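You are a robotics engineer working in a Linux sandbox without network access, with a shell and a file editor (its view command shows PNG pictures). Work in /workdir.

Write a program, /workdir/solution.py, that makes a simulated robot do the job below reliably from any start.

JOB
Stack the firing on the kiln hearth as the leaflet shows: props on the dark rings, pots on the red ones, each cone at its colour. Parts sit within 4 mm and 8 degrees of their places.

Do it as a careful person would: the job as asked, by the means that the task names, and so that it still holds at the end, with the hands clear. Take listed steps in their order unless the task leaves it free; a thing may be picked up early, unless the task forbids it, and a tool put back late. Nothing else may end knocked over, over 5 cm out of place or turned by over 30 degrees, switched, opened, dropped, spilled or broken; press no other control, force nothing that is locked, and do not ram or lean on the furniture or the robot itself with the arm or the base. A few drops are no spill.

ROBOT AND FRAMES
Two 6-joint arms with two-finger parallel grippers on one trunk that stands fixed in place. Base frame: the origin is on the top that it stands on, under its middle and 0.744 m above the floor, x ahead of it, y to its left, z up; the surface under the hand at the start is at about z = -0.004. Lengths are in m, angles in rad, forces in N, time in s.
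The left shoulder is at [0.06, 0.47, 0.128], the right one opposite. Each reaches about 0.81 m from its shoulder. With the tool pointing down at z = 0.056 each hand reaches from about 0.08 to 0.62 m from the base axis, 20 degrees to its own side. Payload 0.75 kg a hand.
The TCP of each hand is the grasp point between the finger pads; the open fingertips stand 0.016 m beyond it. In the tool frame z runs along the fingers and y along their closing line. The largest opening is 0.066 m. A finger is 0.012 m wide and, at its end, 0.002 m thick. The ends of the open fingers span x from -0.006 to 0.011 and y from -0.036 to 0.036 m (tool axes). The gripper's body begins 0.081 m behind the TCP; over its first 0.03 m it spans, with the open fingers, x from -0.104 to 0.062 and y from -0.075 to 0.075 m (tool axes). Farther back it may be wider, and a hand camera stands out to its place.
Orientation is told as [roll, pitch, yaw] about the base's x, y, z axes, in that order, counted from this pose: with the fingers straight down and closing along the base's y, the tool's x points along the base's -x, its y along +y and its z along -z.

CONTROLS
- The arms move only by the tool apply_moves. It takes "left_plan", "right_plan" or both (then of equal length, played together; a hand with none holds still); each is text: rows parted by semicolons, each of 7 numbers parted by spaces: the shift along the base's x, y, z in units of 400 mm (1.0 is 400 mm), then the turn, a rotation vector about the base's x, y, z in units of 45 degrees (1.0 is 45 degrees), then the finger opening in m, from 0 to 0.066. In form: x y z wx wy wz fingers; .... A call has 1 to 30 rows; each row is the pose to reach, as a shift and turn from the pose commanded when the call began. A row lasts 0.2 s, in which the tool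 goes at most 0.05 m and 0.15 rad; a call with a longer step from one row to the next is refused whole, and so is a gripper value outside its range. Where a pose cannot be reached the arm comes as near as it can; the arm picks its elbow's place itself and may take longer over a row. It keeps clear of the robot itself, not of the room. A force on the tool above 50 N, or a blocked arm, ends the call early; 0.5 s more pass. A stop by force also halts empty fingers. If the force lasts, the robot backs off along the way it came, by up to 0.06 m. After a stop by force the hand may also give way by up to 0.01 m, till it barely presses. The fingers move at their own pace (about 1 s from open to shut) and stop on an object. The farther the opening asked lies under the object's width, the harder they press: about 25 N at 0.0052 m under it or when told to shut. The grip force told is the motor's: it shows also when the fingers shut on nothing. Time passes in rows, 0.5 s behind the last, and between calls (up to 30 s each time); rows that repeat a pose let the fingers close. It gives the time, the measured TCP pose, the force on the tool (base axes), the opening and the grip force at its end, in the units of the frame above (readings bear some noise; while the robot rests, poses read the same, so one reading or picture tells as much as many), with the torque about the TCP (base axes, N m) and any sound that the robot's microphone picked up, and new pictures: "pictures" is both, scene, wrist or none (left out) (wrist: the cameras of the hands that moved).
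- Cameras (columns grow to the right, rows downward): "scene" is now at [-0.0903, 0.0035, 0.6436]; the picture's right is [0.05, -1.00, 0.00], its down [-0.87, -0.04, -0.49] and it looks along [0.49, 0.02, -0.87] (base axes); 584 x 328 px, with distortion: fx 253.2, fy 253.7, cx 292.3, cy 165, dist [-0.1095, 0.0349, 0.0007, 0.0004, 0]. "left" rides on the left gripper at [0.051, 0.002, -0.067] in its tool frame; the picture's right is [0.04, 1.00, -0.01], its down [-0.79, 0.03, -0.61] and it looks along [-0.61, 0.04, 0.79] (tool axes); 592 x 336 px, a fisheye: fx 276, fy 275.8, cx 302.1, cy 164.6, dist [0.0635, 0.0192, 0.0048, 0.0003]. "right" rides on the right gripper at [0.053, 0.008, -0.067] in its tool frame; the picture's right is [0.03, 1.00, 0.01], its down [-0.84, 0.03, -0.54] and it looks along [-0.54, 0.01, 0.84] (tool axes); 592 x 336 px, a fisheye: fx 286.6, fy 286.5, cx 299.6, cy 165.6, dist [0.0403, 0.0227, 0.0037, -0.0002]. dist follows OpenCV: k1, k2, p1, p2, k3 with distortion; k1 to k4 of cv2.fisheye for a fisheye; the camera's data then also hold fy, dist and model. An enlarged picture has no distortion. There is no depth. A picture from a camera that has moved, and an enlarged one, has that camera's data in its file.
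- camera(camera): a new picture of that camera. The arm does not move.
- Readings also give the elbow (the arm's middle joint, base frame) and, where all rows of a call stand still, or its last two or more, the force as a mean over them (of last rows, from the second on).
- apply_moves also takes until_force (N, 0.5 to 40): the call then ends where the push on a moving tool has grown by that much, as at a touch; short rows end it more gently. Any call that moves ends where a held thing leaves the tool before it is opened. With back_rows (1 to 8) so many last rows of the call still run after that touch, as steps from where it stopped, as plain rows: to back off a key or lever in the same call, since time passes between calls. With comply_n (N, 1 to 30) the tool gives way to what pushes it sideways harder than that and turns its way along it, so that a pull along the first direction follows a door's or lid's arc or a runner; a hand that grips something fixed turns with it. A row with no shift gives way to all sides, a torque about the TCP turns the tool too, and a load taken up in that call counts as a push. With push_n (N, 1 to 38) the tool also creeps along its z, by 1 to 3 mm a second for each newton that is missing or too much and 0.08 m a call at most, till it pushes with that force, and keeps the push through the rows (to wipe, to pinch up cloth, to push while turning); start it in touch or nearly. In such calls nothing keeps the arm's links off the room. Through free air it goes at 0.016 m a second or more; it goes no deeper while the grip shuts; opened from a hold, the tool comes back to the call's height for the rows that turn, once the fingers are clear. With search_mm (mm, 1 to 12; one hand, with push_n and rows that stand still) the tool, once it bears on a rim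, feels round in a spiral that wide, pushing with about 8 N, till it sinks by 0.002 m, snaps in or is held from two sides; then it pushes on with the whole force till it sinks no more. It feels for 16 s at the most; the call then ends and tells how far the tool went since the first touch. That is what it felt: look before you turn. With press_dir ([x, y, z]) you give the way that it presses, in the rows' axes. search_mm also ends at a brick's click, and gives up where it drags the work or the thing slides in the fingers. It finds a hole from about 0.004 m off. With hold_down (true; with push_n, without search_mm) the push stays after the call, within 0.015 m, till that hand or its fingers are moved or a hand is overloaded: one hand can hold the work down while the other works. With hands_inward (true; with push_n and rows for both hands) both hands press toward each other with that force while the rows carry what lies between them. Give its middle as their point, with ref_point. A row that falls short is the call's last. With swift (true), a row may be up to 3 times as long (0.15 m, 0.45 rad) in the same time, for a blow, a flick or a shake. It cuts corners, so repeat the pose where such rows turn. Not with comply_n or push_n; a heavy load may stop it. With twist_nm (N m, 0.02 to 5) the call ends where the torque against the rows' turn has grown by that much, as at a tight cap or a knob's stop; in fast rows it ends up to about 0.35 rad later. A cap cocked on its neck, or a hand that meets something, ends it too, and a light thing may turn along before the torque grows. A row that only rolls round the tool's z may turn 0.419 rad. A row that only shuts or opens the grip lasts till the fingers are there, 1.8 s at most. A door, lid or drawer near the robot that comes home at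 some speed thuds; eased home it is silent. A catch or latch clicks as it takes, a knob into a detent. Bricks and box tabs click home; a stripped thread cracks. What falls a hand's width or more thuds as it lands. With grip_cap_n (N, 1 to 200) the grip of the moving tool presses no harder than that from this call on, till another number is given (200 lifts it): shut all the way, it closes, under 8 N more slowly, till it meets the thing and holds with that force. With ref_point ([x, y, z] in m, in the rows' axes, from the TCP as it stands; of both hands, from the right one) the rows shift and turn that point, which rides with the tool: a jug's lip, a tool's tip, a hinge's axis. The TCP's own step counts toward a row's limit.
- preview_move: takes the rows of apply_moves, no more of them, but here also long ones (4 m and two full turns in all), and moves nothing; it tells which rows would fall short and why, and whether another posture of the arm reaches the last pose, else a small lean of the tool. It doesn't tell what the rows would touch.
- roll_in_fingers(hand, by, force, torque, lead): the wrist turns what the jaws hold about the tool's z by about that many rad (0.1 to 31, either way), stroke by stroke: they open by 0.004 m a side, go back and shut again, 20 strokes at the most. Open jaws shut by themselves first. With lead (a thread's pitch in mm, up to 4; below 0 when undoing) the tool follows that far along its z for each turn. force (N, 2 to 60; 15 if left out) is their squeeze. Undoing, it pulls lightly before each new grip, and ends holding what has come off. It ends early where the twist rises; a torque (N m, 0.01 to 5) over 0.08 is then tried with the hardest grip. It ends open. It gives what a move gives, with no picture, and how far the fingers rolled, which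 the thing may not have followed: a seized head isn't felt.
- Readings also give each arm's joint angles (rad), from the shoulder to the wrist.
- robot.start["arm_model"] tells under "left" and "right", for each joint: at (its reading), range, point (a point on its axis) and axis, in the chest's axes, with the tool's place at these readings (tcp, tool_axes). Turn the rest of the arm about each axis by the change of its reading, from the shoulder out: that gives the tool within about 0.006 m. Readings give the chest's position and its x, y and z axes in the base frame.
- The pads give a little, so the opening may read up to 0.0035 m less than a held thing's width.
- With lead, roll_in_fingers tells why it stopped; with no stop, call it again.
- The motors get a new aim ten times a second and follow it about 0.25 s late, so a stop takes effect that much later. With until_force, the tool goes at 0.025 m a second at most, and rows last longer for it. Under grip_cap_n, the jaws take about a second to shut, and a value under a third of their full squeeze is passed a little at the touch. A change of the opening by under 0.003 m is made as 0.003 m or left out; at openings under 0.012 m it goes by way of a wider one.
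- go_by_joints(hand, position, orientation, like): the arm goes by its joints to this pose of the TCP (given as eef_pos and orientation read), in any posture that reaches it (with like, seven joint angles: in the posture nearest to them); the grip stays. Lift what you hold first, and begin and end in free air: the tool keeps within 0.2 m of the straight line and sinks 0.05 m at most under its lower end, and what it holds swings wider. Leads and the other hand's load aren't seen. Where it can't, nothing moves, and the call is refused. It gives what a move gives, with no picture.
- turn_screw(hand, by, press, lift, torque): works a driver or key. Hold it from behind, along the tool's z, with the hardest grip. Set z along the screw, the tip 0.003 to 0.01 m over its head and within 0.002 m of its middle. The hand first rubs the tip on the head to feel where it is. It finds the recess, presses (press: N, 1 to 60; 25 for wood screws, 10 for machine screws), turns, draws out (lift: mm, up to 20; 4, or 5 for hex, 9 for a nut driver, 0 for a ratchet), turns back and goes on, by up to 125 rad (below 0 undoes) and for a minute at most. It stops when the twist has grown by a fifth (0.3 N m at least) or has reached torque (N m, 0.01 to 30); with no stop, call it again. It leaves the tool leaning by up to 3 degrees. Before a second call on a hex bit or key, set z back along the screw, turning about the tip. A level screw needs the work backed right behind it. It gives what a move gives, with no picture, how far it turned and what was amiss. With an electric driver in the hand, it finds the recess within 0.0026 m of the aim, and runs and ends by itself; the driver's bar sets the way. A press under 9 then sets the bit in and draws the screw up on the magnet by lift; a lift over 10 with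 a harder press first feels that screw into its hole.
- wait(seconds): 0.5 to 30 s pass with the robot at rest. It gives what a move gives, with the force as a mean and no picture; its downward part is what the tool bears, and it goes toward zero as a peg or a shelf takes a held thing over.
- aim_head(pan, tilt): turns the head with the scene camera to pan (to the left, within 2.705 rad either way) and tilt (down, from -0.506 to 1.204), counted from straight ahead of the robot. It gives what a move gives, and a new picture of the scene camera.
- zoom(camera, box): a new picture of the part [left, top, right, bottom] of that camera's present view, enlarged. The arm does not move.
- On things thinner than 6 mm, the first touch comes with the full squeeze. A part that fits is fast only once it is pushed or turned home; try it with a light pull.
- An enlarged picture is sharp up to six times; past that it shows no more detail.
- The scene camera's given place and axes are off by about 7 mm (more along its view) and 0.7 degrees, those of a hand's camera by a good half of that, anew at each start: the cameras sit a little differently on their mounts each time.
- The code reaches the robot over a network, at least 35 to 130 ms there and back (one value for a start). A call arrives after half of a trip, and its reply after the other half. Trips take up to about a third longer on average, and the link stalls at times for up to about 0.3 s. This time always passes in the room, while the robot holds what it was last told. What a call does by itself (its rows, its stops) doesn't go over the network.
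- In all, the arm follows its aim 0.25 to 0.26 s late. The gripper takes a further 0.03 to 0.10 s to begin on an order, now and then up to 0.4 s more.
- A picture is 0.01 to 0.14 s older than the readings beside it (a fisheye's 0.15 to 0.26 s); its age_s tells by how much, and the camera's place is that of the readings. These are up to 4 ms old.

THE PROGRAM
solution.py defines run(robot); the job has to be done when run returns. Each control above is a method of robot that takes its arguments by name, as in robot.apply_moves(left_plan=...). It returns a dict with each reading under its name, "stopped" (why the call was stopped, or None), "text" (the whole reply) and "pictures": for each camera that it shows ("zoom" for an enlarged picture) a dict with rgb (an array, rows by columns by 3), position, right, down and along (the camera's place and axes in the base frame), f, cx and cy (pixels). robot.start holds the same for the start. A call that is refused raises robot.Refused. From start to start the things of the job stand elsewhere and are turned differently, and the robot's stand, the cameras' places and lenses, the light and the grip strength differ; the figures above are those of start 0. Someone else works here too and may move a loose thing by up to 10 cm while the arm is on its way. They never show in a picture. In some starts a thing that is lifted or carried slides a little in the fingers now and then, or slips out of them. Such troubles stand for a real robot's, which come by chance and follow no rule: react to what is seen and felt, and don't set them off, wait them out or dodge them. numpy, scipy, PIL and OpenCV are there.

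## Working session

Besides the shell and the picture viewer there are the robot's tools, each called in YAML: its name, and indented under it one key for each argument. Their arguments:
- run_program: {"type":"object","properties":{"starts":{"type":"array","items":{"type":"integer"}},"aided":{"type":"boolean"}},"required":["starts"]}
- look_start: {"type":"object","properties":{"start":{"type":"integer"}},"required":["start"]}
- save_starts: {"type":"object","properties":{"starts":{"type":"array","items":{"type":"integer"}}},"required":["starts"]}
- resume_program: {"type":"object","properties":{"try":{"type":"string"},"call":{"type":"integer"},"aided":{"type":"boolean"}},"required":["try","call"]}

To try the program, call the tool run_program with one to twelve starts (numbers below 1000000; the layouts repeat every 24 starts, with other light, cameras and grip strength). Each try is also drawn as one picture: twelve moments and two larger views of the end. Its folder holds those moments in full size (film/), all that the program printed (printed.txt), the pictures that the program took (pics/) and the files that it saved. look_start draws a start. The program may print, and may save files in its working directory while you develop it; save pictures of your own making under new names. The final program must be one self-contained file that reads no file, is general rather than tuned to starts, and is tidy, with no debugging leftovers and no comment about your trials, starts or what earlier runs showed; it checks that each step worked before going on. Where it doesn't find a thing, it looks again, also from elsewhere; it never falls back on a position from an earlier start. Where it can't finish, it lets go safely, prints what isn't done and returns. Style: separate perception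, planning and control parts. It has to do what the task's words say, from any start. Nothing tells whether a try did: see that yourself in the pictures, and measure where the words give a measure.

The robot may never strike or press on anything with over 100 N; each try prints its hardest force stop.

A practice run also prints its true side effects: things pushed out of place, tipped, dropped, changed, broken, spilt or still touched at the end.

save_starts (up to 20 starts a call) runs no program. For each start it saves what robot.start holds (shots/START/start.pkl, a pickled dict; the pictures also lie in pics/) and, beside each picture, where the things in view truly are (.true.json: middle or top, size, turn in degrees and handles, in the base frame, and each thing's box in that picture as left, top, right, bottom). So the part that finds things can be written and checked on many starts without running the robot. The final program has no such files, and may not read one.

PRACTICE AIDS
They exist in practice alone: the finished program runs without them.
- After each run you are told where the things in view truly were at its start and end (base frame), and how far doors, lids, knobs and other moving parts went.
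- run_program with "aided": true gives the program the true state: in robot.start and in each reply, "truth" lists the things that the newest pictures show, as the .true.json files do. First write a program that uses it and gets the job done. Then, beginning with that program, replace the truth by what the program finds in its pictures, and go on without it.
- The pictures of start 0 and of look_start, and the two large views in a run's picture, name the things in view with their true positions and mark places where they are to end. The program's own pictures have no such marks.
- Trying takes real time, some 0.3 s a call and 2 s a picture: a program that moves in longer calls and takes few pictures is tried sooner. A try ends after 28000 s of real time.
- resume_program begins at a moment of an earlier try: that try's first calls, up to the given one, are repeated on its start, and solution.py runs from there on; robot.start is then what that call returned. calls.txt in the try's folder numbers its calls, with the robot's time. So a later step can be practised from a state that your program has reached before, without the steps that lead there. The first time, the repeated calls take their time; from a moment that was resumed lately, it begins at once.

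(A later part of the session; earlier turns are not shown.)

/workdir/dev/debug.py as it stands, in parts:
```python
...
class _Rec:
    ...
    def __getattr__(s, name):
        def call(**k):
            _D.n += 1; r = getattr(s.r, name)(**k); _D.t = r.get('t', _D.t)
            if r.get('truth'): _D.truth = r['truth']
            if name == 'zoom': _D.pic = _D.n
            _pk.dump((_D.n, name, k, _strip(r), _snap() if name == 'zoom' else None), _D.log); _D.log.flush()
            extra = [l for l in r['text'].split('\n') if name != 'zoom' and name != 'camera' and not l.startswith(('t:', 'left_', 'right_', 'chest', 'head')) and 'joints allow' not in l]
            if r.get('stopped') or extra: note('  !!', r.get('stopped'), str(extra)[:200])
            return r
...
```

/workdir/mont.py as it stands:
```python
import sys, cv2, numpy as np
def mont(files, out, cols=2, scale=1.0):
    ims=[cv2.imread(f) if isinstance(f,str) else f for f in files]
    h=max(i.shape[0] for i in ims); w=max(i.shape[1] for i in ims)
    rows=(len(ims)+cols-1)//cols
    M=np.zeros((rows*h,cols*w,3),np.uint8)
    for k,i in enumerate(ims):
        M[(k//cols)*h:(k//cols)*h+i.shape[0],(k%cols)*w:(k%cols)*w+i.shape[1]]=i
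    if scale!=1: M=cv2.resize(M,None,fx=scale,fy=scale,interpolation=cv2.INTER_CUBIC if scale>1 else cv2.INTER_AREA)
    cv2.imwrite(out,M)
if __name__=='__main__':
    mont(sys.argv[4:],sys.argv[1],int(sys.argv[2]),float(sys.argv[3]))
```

View /workdir/runs/019_start5/film.png

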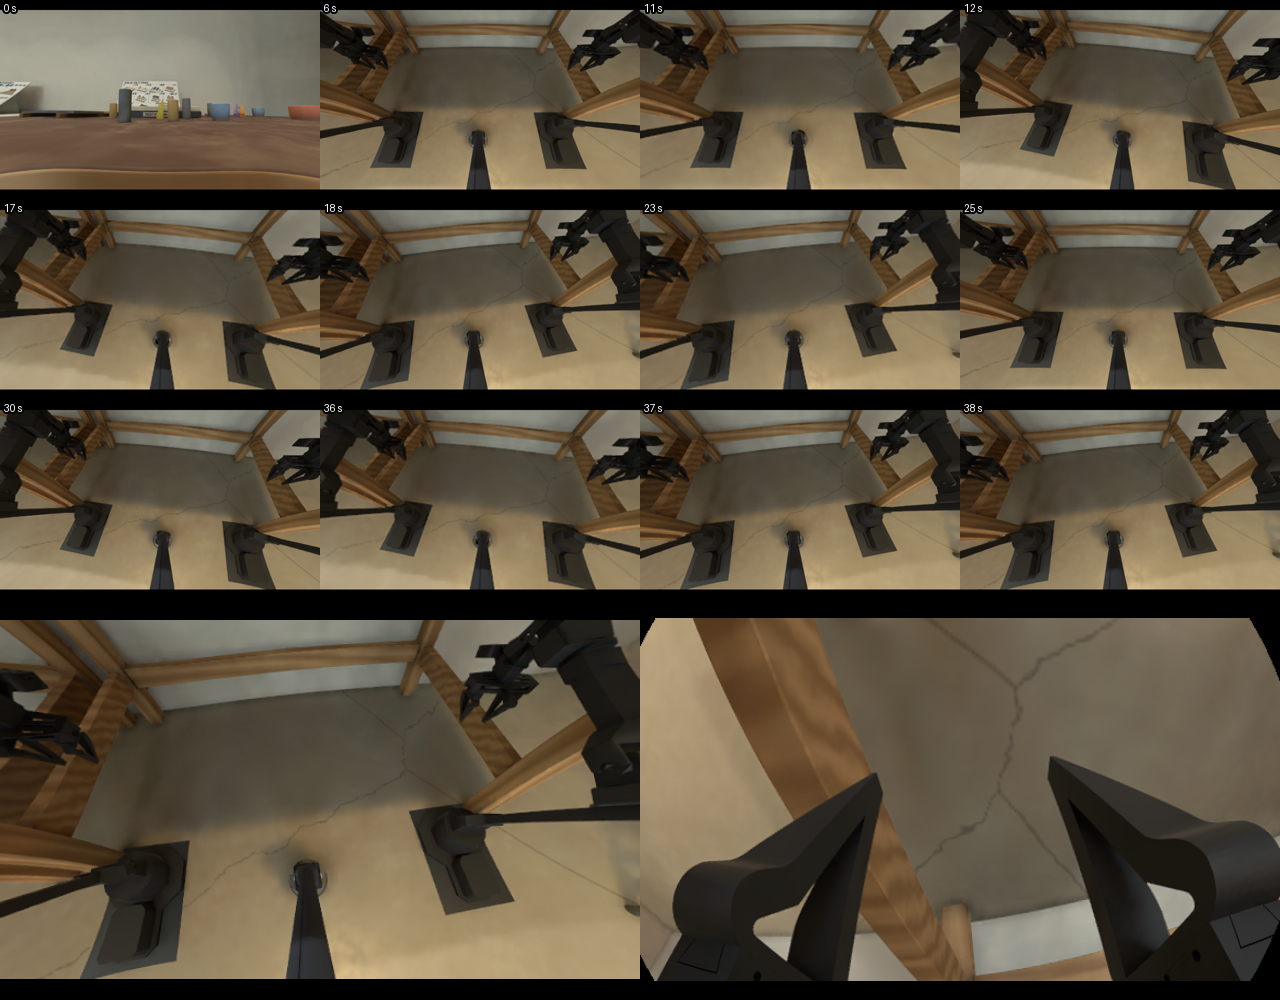

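```bash
cd /workdir; for s in 11 6 8; do echo == $s; grep -E "DROP|TROUBLE|STOCK|SCOUT|tilt [1-9][0-9]+ to" runs/019_start$s/notes.txt | grep -v "missing \[\] new \[\]" | cut -c1-200 | head -32; done
```

```text
== 11
[88 t146 c23] DROP short prop [226.3 197.3  71.4] yaw 1 tilt 0
[89 t148 c23] TROUBLE dropped on purpose
[103 t156 c27] STOCK missing [] new [('short prop', '[168.  178.1   5.3] yaw 14 tilt 89', 0.97)]
[103 t156 c28] MOVE short prop left ASIDE cost 14.8 lean 50 from [168.  178.1   5.3] yaw 14 tilt 89 to [  45.  -165.    -7.1] yaw -133 tilt 0
[146 t234 c32] DROP short prop [  44.2 -162.9   70.1] yaw -134 tilt 0
[147 t235 c32] TROUBLE dropped on purpose
[162 t247 c36] STOCK missing [] new [('short prop', '[  76.6 -122.8    5.9] yaw 30 tilt 90', 1.0)]
[162 t247 c37] MOVE short prop right ASIDE cost 12.0 lean 50 from [  76.6 -122.8    5.9] yaw 30 tilt 90 to [ 120.  -105.    -7.1] yaw 54 tilt 0
[228 t364 c40] TROUBLE the fingers do not get around the short prop
[455 t710 c62] DROP tall prop [131.2 172.4 118.3] yaw 0 tilt 0
[456 t712 c62] TROUBLE dropped on purpose
[470 t720 c64] STOCK missing [] new [('tall prop', '[131.1 166.3  -7.1] yaw -0 tilt 0', 0.98)]
[482 t742 c65] DROP tall prop [216.1  47.1 168.6] yaw 1 tilt 0
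[483 t744 c65] TROUBLE dropped on purpose
[497 t752 c70] STOCK missing [] new [('tall prop', '[192.1  95.8   5.5] yaw -49 tilt 90', 0.93)]
[497 t752 c71] MOVE tall prop right ASIDE cost 16.3 lean -90 from [192.1  95.8   5.5] yaw -49 tilt 90 to [  33.6 -101.2    5.7] yaw -19 tilt 90
[540 t808 c87] STOCK missing ['tall prop'] new []
[543 t837 c91] SCOUT right [  59.9 -140.   240. ] yaw -90 tilt 174 new [('tall prop', '[  85.2 -140.4    5.1] yaw 134 tilt 89', 0.82)]
[543 t837 c92] MOVE tall prop right ASIDE cost 16.1 lean 90 from [  85.2 -140.4    5.1] yaw 134 tilt 89 to [  33.9 -100.8    5.7] yaw -46 tilt 89
[586 t887 c109] STOCK missing ['tall prop'] new []
[589 t917 c112] SCOUT right [  59.9 -140.   240. ] yaw -90 tilt 174 new [('tall prop', '[  85.5 -139.9    5. ] yaw 130 tilt 89', 0.8)]
[589 t917 c113] MOVE tall prop right ASIDE cost 16.2 lean 105 from [  85.5 -139.9    5. ] yaw 130 tilt 89 to [ 182.2 -169.2    5.7] yaw 160 tilt 89
[629 t963 c130] STOCK missing ['tall prop'] new []
[632 t992 c134] SCOUT right [ 144.3 -184.2  240. ] yaw -107 tilt 174 new [('tall prop', '[ 181.4 -170.1    5.8] yaw -25 tilt 90', 0.79)]
[632 t992 c135] MOVE tall prop right ASIDE cost 9.9 lean -50 from [ 181.4 -170.1    5.8] yaw -25 tilt 90 to [  60.  -120.    -7.1] yaw 141 tilt 0
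[784 t1226 c145] TROUBLE the left arm was stopped: stopped in row 7 (left hand): the held thing left the tool
[799 t1234 c147] STOCK missing [] new [('grey shelf', '[508.3 402.8   4.3] yaw -100 tilt 0', 0.98)]
[865 t1336 c156] DROP jar [ 349.5 -287.2   68.4] yaw -6 tilt 4
[866 t1338 c156] TROUBLE dropped on purpose
[880 t1347 c158] STOCK missing [] new [('jar', '[ 286.9 -360.5   17. ] yaw -127 tilt 89', 0.84)]
[880 t1347 c160] MOVE jar right ASIDE cost 12.1 lean 50 from [ 286.9 -360.5   17. ] yaw -127 tilt 89 to [  75.  -120.    -7.1] yaw 174 tilt 0
[886 t1361 c160] TROUBLE the fingers do not get around the jar
== 6
[115 t194 c30] DROP short prop [250.5 194.5  68.6] yaw 6 tilt 0
[116 t196 c30] TROUBLE dropped on purpose
[130 t204 c34] STOCK missing [] new [('short prop', '[219.8 202.1   9.4] yaw -98 tilt 90', 0.88)]
[130 t204 c35] MOVE short prop left ASIDE cost 20.7 lean -105 from [219.8 202.1   9.4] yaw -98 tilt 90 to [ 95.7 111.8   9.5] yaw -128 tilt 90
[173 t261 c41] STOCK missing [] new [('short prop', '[ 95.  111.1   9.1] yaw -27 tilt 90', 0.89)]
[173 t261 c42] MOVE short prop left ASIDE cost 10.9 lean -45 from [ 95.  111.1   9.1] yaw -27 tilt 90 to [ 60. 120.  -4.] yaw -132 tilt 0
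[187 t291 c42] TROUBLE the left arm was stopped: stopped in row 7 (left hand): the held thing left the tool
[203 t304 c46] STOCK missing [] new [('short prop', '[111.6 110.    9.1] yaw -21 tilt 90', 0.92)]
[203 t304 c47] MOVE short prop left ASIDE cost 15.7 lean -50 from [111.6 110.    9.1] yaw -21 tilt 90 to [ 60. 120.  -4.] yaw -134 tilt 0
[332 t524 c59] DROP cup [ 373.3 -251.2   79.4] yaw -10 tilt 4
[333 t526 c59] TROUBLE dropped on purpose
[347 t534 c61] STOCK missing [] new [('cup', '[ 366.9 -265.8   -4. ] yaw -0 tilt 0', 0.96)]
[360 t560 c63] DROP cup [ 370.7 -267.4  117.1] yaw 0 tilt 1
[361 t562 c63] TROUBLE dropped on purpose
[376 t572 c67] STOCK missing [] new [('cup', '[ 403.2 -299.5   17.1] yaw -113 tilt 88', 0.97)]
[376 t572 c68] MOVE cup right ASIDE cost 15.9 lean -90 from [ 403.2 -299.5   17.1] yaw -113 tilt 88 to [ 152.9 -170.    17. ] yaw -143 tilt 88
[414 t616 c73] STOCK missing [] new [('cup', '[ 152.  -169.9   17.4] yaw -152 tilt 88', 0.89)]
[414 t616 c74] MOVE cup right ASIDE cost 10.2 lean 50 from [ 152.  -169.9   17.4] yaw -152 tilt 88 to [  90. -120.   -4.] yaw 120 tilt 0
[545 t834 c86] DROP tall prop [287.4 -99.8 145.8] yaw -18 tilt 0
[546 t836 c86] TROUBLE dropped on purpose
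[560 t844 c101] STOCK missing ['tall prop'] new []
[563 t873 c104] SCOUT right [ 277.6 -117.   240. ] yaw -121 tilt 174 new [('tall prop', '[201.6 -71.    8.8] yaw 159 tilt 89', 0.7)]
[563 t873 c105] MOVE tall prop right ASIDE cost 15.5 lean 90 from [201.6 -71.    8.8] yaw 159 tilt 89 to [  58.5 -107.5    9.3] yaw -21 tilt 89
[605 t924 c122] STOCK missing ['tall prop'] new []
[608 t955 c126] SCOUT right [  88.4 -139.9  240. ] yaw -95 tilt 174 new [('tall prop', '[  58.9 -107.8    9.4] yaw -174 tilt 90', 0.83)]
[608 t955 c127] MOVE tall prop right ASIDE cost 9.7 lean -50 from [  58.9 -107.8    9.4] yaw -174 tilt 90 to [  90. -120.   -4.] yaw 129 tilt 0
[651 t1027 c130] DROP tall prop [  92.5 -119.8  119.7] yaw 128 tilt 1
[652 t1029 c130] TROUBLE dropped on purpose
[666 t1038 c132] STOCK missing [] new [('tall prop', '[  91.6 -117.3   -4. ] yaw 0 tilt 0', 0.89)]
[759 t1185 c139] DROP vase [ 147.  -337.8  109.1] yaw 1 tilt 2
[760 t1186 c139] TROUBLE dropped on purpose
[774 t1195 c142] STOCK missing [] new [('vase', '[ 159.  -317.1   14.3] yaw 174 tilt 88', 0.99)]
== 8
[60 t108 c28] DROP short prop [157.4  45.4  76.6] yaw 11 tilt 0
[61 t109 c28] TROUBLE dropped on purpose
[74 t118 c32] STOCK missing [] new [('short prop', '[109.2  64.8   6.5] yaw -53 tilt 90', 0.89)]
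[74 t118 c33] MOVE short prop left ASIDE cost 13.4 lean -45 from [109.2  64.8   6.5] yaw -53 tilt 90 to [150. 105.  -6.] yaw -26 tilt 0
[225 t351 c47] DROP cup [ 414.5 -496.1   75. ] yaw 0 tilt 0
[226 t352 c47] TROUBLE dropped on purpose
[240 t359 c49] STOCK missing [] new [('cup', '[ 415.8 -496.5   -6. ] yaw 0 tilt 0', 0.96)]
[253 t380 c52] DROP cup [ 469.6 -376.8  113.1] yaw 0 tilt 1
[254 t382 c52] TROUBLE dropped on purpose
[268 t389 c54] STOCK missing [] new [('cup', '[ 471.7 -377.6   -6. ] yaw 0 tilt 0', 0.97)]
[360 t524 c64] DROP purple cone [ 478.2 -165.3  144.7] yaw 130 tilt 0
[361 t526 c64] TROUBLE dropped on purpose
[374 t531 c66] STOCK missing [] new [('purple cone', '[ 483.9 -145.2   -6. ] yaw 120 tilt 0', 0.96)]
[534 t754 c79] DROP vase [ 380.6 -379.   244.9] yaw 0 tilt 0
[535 t756 c79] TROUBLE dropped on purpose
[549 t764 c82] STOCK missing [] new [('vase', '[ 394.4 -365.5   11.3] yaw 130 tilt 88', 0.96)]
[549 t764 c83] MOVE vase right ASIDE cost 10.5 lean 50 from [ 394.4 -365.5   11.3] yaw 130 tilt 88 to [  90. -120.   -6.] yaw 161 tilt 0
[659 t921 c94] TROUBLE the left arm was stopped: stopped in row 2 (left hand): the force on the tool passed its limit at 50 N (the readings are from after the stop)
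[693 t959 c97] TROUBLE the fingers do not get around the grey shelf
[723 t994 c101] TROUBLE the fingers do not get around the grey shelf
[755 t1030 c104] TROUBLE the fingers do not get around the grey shelf
[787 t1067 c108] TROUBLE the fingers do not get around the grey shelf
[821 t1106 c111] TROUBLE the left arm was stopped: stopped in row 2 (left hand): the force on the tool passed its limit at 50 N (the readings are from after the stop)
[821 t1106 c111] TROUBLE the same step has failed again and again
```

```bash
cd /workdir && cat > n.sh <<'E'
#!/bin/bash
# n.sh run from to
awk -v a=$2 -v b=$3 '{n=substr($1,2)+0} n>=a && n<=b' /workdir/runs/$1/notes.txt | sed -E 's/ t[0-9]+ c[0-9]+\]/]/; s/ +/ /g' | cut -c1-${4:-170}
E
chmod +x n.sh; ./n.sh 019_start11 880 892; echo; ./n.sh 019_start11 218 228; echo; ./n.sh 019_start6 774 800; echo; ./n.sh 019_start8 640 695
```

```text
[880] STOCK missing [] new [('jar', '[ 286.9 -360.5 17. ] yaw -127 tilt 89', 0.84)]
[880] MOVE jar right ASIDE cost 12.1 lean 50 from [ 286.9 -360.5 17. ] yaw -127 tilt 89 to [ 75. -120. -7.1] yaw 174 tilt 0
[882] glide 219mm [ 1.5 1.6 -0.5] at [ 256. -429. 74.] gap 65.5
[883] near jar 0.91 [ 0.3 -1.8 -1. ] [-0.5 0.2 -0.1]
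[884] !! None ["right hand out of reach, approached as far as the arm can: row 3 (row 3: the arm would meet the robot's body; short by 0.009 m and 0.0 rad)"]
[884] glide 43mm [ -7.5 -24.6 34.4] at [ 257. -428. 74.] gap 65.5
[885] near jar 0.84 [ 0.1 0.7 -0.1] [ 0.6 0.1 -0. ]
[886] !! None ["right hand out of reach, approached as far as the arm can: row 1 (row 1: the arm would meet the robot's body; short by 0.014 m and 0.0 rad)"]
[886] steer 63.1/3.6 63.1/3.6
[886] TROUBLE the fingers do not get around the jar
[890] TROUBLE the same step has failed again and again
[892] END

[218] glide 380mm [-0.9 0.8 0.2] at [299. 501. 280.] gap 42.9
[219] REVIEW short prop 0.98 2.2/0.0; short prop 0.97 1.8/0.0;
[220] PUT prop 1 0.29 0.94 0.34 0.86 0.54 -0.05 -2.17 0.47 -0.00
[220] MOVE short prop left seat cost 8.1 lean 0 from [ 31.5 -81.7 -7.1] yaw 1 tilt 0 to [331.2 155.3 37.1] yaw -92 tilt 0
[222] glide 668mm [-1. -0.7 2.4] at [ 30. -86. 105.] gap 42.9
[223] near short prop 1.00 [-0.6 1.2 0.1] [-0.1 -0.1 -0. ]
[224] glide 48mm [ 0.2 -2.5 5.1] at [ 30. -86. 63.] gap 42.9
[225] near short prop 1.00 [ 0.1 -0.3 -0. ] [-0.1 -0. -0. ]
[228] steer 24.6/2.4 8.4/2.1 8.1/1.9 8.3/1.2
[228] TROUBLE the fingers do not get around the short prop

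[774] STOCK missing [] new [('vase', '[ 159. -317.1 14.3] yaw 174 tilt 88', 0.99)]
[774] MOVE vase right ASIDE cost 10.3 lean 50 from [ 159. -317.1 14.3] yaw 174 tilt 88 to [ 90. -120. -4.] yaw 145 tilt 0
[776] glide 346mm [-0. -0.5 -1.2] at [ 84. -296. 102.] gap 55.5
[777] glide 29mm [ 1.8 -0.3 -1.1] at [ 86. -296. 72.] gap 55.5
[778] near vase 0.90 [-0.7 0. -1.4] [ 0.4 1. -0.2]
[779] glide 44mm [ 1.5 0.3 -1.6] at [ 113. -307. 36.] gap 55.5
[780] near vase 0.84 [ 0.3 -0.1 -0.5] [-0.4 0.2 -0.1]
[782] !! None ["right hand out of reach, approached as far as the arm can: row 2 (row 2: the arm would meet the robot's body; short by 0.005 m and 0.0 rad)"]
[783] !! None ["right hand out of reach, approached as far as the arm can: row 2 (row 2: the arm would meet the robot's body; short by 0.005 m and 0.0 rad)"]
[783] steer 18.0/0.9 11.0/0.7 10.7/1.0 10.6/1.0
[783] TROUBLE the fingers do not get around the vase
[784] glide 20mm [-3.5 3.2 7.7] at [ 102. -301. 53.] gap 55.5
[785] glide 37mm [-2.7 1.9 5.3] at [ 76. -291. 86.] gap 55.5
[786] glide 30mm [-0.9 1.2 3.5] at [ 75. -289. 119.] gap 55.5
[788] glide 347mm [-1.7 5. 2.3] at [ 298. -495. 282.] gap 55.5
[798] REVIEW tall prop 0.90 0.7/0.0; tall prop 0.96 1.6/0.0; tall prop 0.94 1.7/0.0;
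[799] STOCK missing [] new []
[799] MOVE vase right ASIDE cost 11.0 lean -40 from [ 159.3 -318. 12.3] yaw 177 tilt 87 to [ 90. -120. -4.] yaw 115 tilt 0
[800] glide 348mm [-3.9 2.9 7.4] at [ 77. -294. 105.] gap 55.5

[642] REVIEW tall prop 0.97 0.7/0.0; tall prop 0.96 0.8/0.0; tall prop 0.96 0.6/0.0; vase 0.91 0.6/0.0; vase 0.88 0.9/0.0;
[643] STOCK missing [] new []
[643] PUT vase 1 0.25 -0.57 0.16 -0.03 -0.23 -0.17 -0.84 0.03 0.00
[643] MOVE grey shelf left seat cost 11.0 lean -40 from [260.6 281.3 7.8] yaw -98 tilt 0 to [379.5 -57.1 158.5] yaw -89 tilt 0
[645] glide 295mm [-0.6 -0.6 -0.2] at [208. 288. 96.] gap 46.0
[646] glide 30mm [-0.8 -1.3 0.6] at [208. 287. 67.] gap 46.0
[647] near grey shelf 0.86 [-0.8 -0.8 0.1] [-0. -0.1 -0. ]
[648] glide 46mm [ 0.3 -0.5 -0.6] at [237. 283. 31.] gap 46.0
[649] near grey shelf 0.88 [ 0.2 0.1 -0.3] [-0.2 0. -0.1]
[659] !! stopped in row 2 (left hand): the force on the tool passed its limit at 50 N (the readings are from after the stop); the commanded pose is now the measured one [
[659] TROUBLE the left arm was stopped: stopped in row 2 (left hand): the force on the tool passed its limit at 50 N (the readings are from after the stop)
[660] !! None ['stops so far: 1, the hardest at 50 N']
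[660] glide 19mm [ 0.5 -1.6 0.7] at [235. 281. 37.] gap 46.0
[661] !! None ['stops so far: 1, the hardest at 50 N']
[661] glide 46mm [-0.7 -1.4 1.3] at [203. 288. 71.] gap 46.0
[662] !! None ['stops so far: 1, the hardest at 50 N']
[662] glide 30mm [ 0.7 -0.2 0.9] at [204. 288. 102.] gap 46.0
[663] !! None ['stops so far: 1, the hardest at 50 N']
[664] !! None ['stops so far: 1, the hardest at 50 N']
[664] glide 293mm [ 0.9 -1.4 1.5] at [301. 499. 282.] gap 46.0
[665] !! None ['stops so far: 1, the hardest at 50 N']
[675] REVIEW tall prop 0.97 0.7/0.0; tall prop 0.96 0.8/0.0; tall prop 0.96 0.6/0.0; vase 0.90 0.6/0.0; vase 0.88 0.9/0.0;
[676] STOCK missing [] new []
[676] MOVE grey shelf left seat cost 11.3 lean 45 from [263.8 279.7 7.8] yaw -98 tilt 0 to [379.5 -57.1 158.5] yaw -89 tilt 0
[677] !! None ['stops so far: 1, the hardest at 50 N']
[677] glide 295mm [ 0.6 0.9 -0.7] at [212. 287. 96.] gap 46.0
[678] !! None ['stops so far: 1, the hardest at 50 N']
[678] glide 29mm [0.1 0.1 0.1] at [212. 287. 67.] gap 46.0
[679] near grey shelf 0.85 [-0.2 -1. 0.1] [-0.2 -0.1 -0.1]
[680] !! None ['stops so far: 1, the hardest at 50 N']
[680] glide 45mm [0.4 0.5 0.4] at [244. 282. 35.] gap 46.0
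[681] near grey shelf 0.86 [-0. 0.1 0.4] [-0. 0.1 -0.1]
[682] !! None ['stops so far: 1, the hardest at 50 N']
[683] !! None ['stops so far: 1, the hardest at 50 N']
[684] !! None ['stops so far: 1, the hardest at 50 N']
[685] !! None ['stops so far: 1, the hardest at 50 N']
[686] !! None ['stops so far: 1, the hardest at 50 N']
[687] !! None ['stops so far: 1, the hardest at 50 N']
[688] !! None ['stops so far: 1, the hardest at 50 N']
[689] !! None ['stops so far: 1, the hardest at 50 N']
[690] !! None ['stops so far: 1, the hardest at 50 N']
[691] !! None ['stops so far: 1, the hardest at 50 N']
[692] !! None ['stops so far: 1, the hardest at 50 N']
[693] !! None ['stops so far: 1, the hardest at 50 N']
[693] steer 19.2/0.5 10.3/2.3 6.6/0.7 4.7/1.8 4.1/2.3 3.8/2.6 3.5/3.9 3.4/4.4 3.6/4.3 3.7/4.4 3.8/4.5 3.9/4.4 3.9/4.4
[693] TROUBLE the fingers do not get around the grey shelf
[694] !! None ['stops so far: 1, the hardest at 50 N']
[694] glide 20mm [-0.7 -0.4 -1.9] at [240. 281. 36.] gap 46.0
[695] !! None ['stops so far: 1, the hardest at 50 N']
[695] glide 46mm [-0.6 1.5 -2. ] at [207. 290. 66.] gap 46.0
```

```bash
cd /workdir && sed -i "s/and 'joints allow' not in l\]/and 'joints allow' not in l and 'stops so far' not in l]/" dev/debug.py; ls runs/019_start8/o06[4-9]*.jpg; python3 mont.py /tmp/a.png 3 0.8 runs/019_start8/o0647.jpg runs/019_start8/o0649.jpg runs/019_start8/o0681.jpg; grep -h -A7 "MOVE.*shelf" runs/01[789]*/notes.txt | grep -E "MOVE|steer|spread" | sed -E 's/ t[0-9]+ c[0-9]+\]/]/; s/ +/ /g' | cut -c1-120 | head -50
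```

```text
runs/019_start8/o0642.jpg
runs/019_start8/o0647.jpg
runs/019_start8/o0649.jpg
runs/019_start8/o0675.jpg
runs/019_start8/o0679.jpg
runs/019_start8/o0681.jpg
[251] MOVE beige shelf left seat cost 3.3 lean 0 from [281.5 380.8 9.3] yaw -83 tilt 0 to [370. 68.5 88.6] yaw -88 tilt 
[260] steer 19.5/1.5 10.5/1.7 6.3/0.2 3.0/0.8 1.1/0.4 -0.6/0.4
[261] spread 0.0 -> 28.8 force 25 [-0.4 -0.5 -0.2] [ 0.1 0. -0. ]
[414] MOVE grey shelf left seat cost 3.6 lean 10 from [437.1 372.8 9.9] yaw -83 tilt 0 to [370. 68.5 161.6] yaw -88 tilt
[424] steer 20.1/1.0 11.0/1.1 5.6/0.3 2.2/2.7 1.9/1.8 1.9/0.6 -0.2/1.0
[425] spread 0.0 -> 28.8 force 25 [0.1 0.2 0. ] [0.1 0. 0.1]
[288] MOVE beige shelf left seat cost 3.6 lean 0 from [262.9 383.8 3. ] yaw -100 tilt 0 to [340.5 19.8 91.3] yaw -92 til
[297] steer 20.9/0.9 11.1/1.2 5.8/0.2 2.9/0.3 1.8/0.3 0.4/0.5
[298] spread 0.0 -> 31.6 force 25 [ 0. -0. -0.2] [ 0. 0.1 -0. ]
[478] MOVE grey shelf left seat cost 5.0 lean 20 from [423.7 337. 2.9] yaw -94 tilt 0 to [340.5 19.8 170.7] yaw -92 tilt
[494] steer 19.4/2.3 10.1/3.2 5.0/2.1 4.2/1.3 3.6/1.6 3.1/2.6 3.0/2.9 2.5/2.9 2.5/2.8 2.8/2.6 2.8/2.3 2.5/2.2 3.8/1.1
[495] spread 0.0 -> 31.6 force 25 [-3.3 -4.2 -0.1] [-0.1 0.1 -0.6]
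[258] MOVE beige shelf left seat cost 3.8 lean -10 from [501.6 327.3 13.6] yaw 95 tilt 0 to [376.8 23.3 97.8] yaw -94 ti
[269] steer 19.1/1.7 11.0/1.2 6.0/1.0 3.6/1.0 3.2/1.2 3.2/1.0 3.1/1.0 3.1/0.9
[270] spread 0.0 -> 31.0 force 23 [ 0. 0.9 -2.9] [ 0.1 -0.1 0.3]
[236] MOVE beige shelf left seat cost 5.0 lean 20 from [241.7 298.1 2.7] yaw -90 tilt 5 to [385.4 -11.2 81.5] yaw -96 ti
[247] steer 19.9/0.5 11.4/0.1 5.6/0.3 3.4/0.2 3.0/0.1 2.4/1.5 2.3/1.8 2.1/1.8
[248] spread 0.0 -> 27.8 force 31 [ 0.3 -2.7 0.6] [-0.8 -0.3 -0.1]
[406] MOVE grey shelf left seat cost 7.3 lean -20 from [420.9 275. 2.5] yaw -101 tilt 5 to [385.4 -11.2 151.2] yaw -96 t
[417] steer 20.5/1.4 11.7/1.1 6.7/0.4 3.1/0.4 1.1/0.4 0.3/0.7
[418] spread 0.0 -> 27.5 force 31 [ 1. -0.3 -0.4] [-0. 0.1 -0.4]
[261] MOVE beige shelf left seat cost 3.4 lean 0 from [261.1 454.6 8.4] yaw -99 tilt 0 to [348.9 83.6 88.2] yaw -95 tilt
[271] steer 19.4/1.0 10.9/0.3 5.3/0.7 3.3/0.5 2.4/0.2 1.4/0.5 -1.2/0.7
[272] spread 0.0 -> 28.9 force 26 [ 0.2 -0.1 -0.2] [0. 0. 0.]
[452] MOVE grey shelf left seat cost 3.3 lean 0 from [427.4 389.1 8.2] yaw -110 tilt 0 to [348.9 83.6 161.5] yaw -95 til
[461] steer 18.0/0.6 11.7/0.8 6.6/0.9 3.8/1.5 2.9/1.8 -0.6/2.5
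[462] spread 0.0 -> 28.9 force 26 [ 0.6 -0.7 -0.2] [-0.1 -0.1 0. ]
[249] MOVE beige shelf left seat cost 3.7 lean 10 from [270.9 365. 14. ] yaw -92 tilt 0 to [377.5 42. 99.2] yaw -93 tilt
[257] steer 20.4/0.3 10.9/1.3 5.4/0.2 1.9/0.5 -0.0/1.4
[258] spread 0.0 -> 31.0 force 33 [-0. -0.2 -0.1] [-0. 0. 0.]
[446] MOVE grey shelf left seat cost 4.8 lean 20 from [426.1 352.1 14.1] yaw -88 tilt 0 to [377.5 42. 177.2] yaw -93 til
[455] steer 18.5/1.3 10.5/1.5 4.5/2.2 3.6/2.2 2.1/2.0 0.5/0.6
[456] spread 0.0 -> 31.0 force 33 [0.8 0.3 0.3] [-0. 0.2 -0.1]
[392] MOVE beige shelf left seat cost 3.4 lean 0 from [312.8 407. 2.9] yaw -96 tilt 5 to [370.2 53.3 86.3] yaw -92 tilt 
[401] steer 19.3/0.1 11.3/1.0 5.2/1.0 2.7/0.9 1.7/0.5 1.7/0.3
[402] spread 0.0 -> 29.3 force 28 [-0.8 -7.2 0.3] [-1. 0. 0.]
[772] MOVE grey shelf left seat cost 3.7 lean 10 from [500.2 407.3 4.5] yaw -100 tilt 0 to [370.2 53.3 160. ] yaw -92 ti
[781] steer 19.2/1.0 10.0/0.3 6.3/0.4 3.8/0.6 2.0/0.8 0.5/0.6
[782] spread 0.0 -> 29.3 force 28 [ 0. 0.3 -0.1] [ 0. -0. 0.]
[799] MOVE grey shelf left seat cost 6.7 lean 10 from [508.3 402.8 4.3] yaw -100 tilt 0 to [370.2 53.3 160. ] yaw -92 ti
[813] steer 18.7/2.4 9.1/3.5 4.2/4.1 3.2/1.9 3.0/2.3 3.1/2.7 2.7/2.7 2.8/2.7 2.8/2.7 2.8/2.4 3.3/1.2
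[814] spread 0.0 -> 29.3 force 27 [-2. -7. -0.4] [-0.3 -0.1 -0.6]
[828] MOVE grey shelf left seat cost 3.9 lean 10 from [367.6 53.2 160. ] yaw -92 tilt 0 to [370.2 53.3 160. ] yaw -92 ti
[837] steer 22.9/1.8 14.8/0.6 6.7/0.4 4.2/1.4 1.9/0.9 0.6/0.8
[838] spread 0.0 -> 29.3 force 28 [-0.1 -0.2 0. ] [ 0. 0. -0.]
[505] MOVE beige shelf left seat cost 3.4 lean 0 from [258.3 462.8 7.2] yaw -114 tilt 0 to [350.6 87.5 93.5] yaw -94 til
[514] steer 19.5/0.8 10.3/0.2 5.8/0.3 3.1/0.4 1.6/0.3 0.4/0.1
[515] spread 0.0 -> 30.3 force 33 [ 0.1 0. -0.2] [-0. -0. -0.3]
[374] MOVE beige shelf left seat cost 7.3 lean -30 from [424.7 277.3 8.5] yaw -86 tilt 0 to [379.5 -57.1 85.9] yaw -89 t
[385] steer 19.8/0.6 10.7/0.4 6.1/0.2 3.5/0.3 1.6/0.4 0.2/0.6
```

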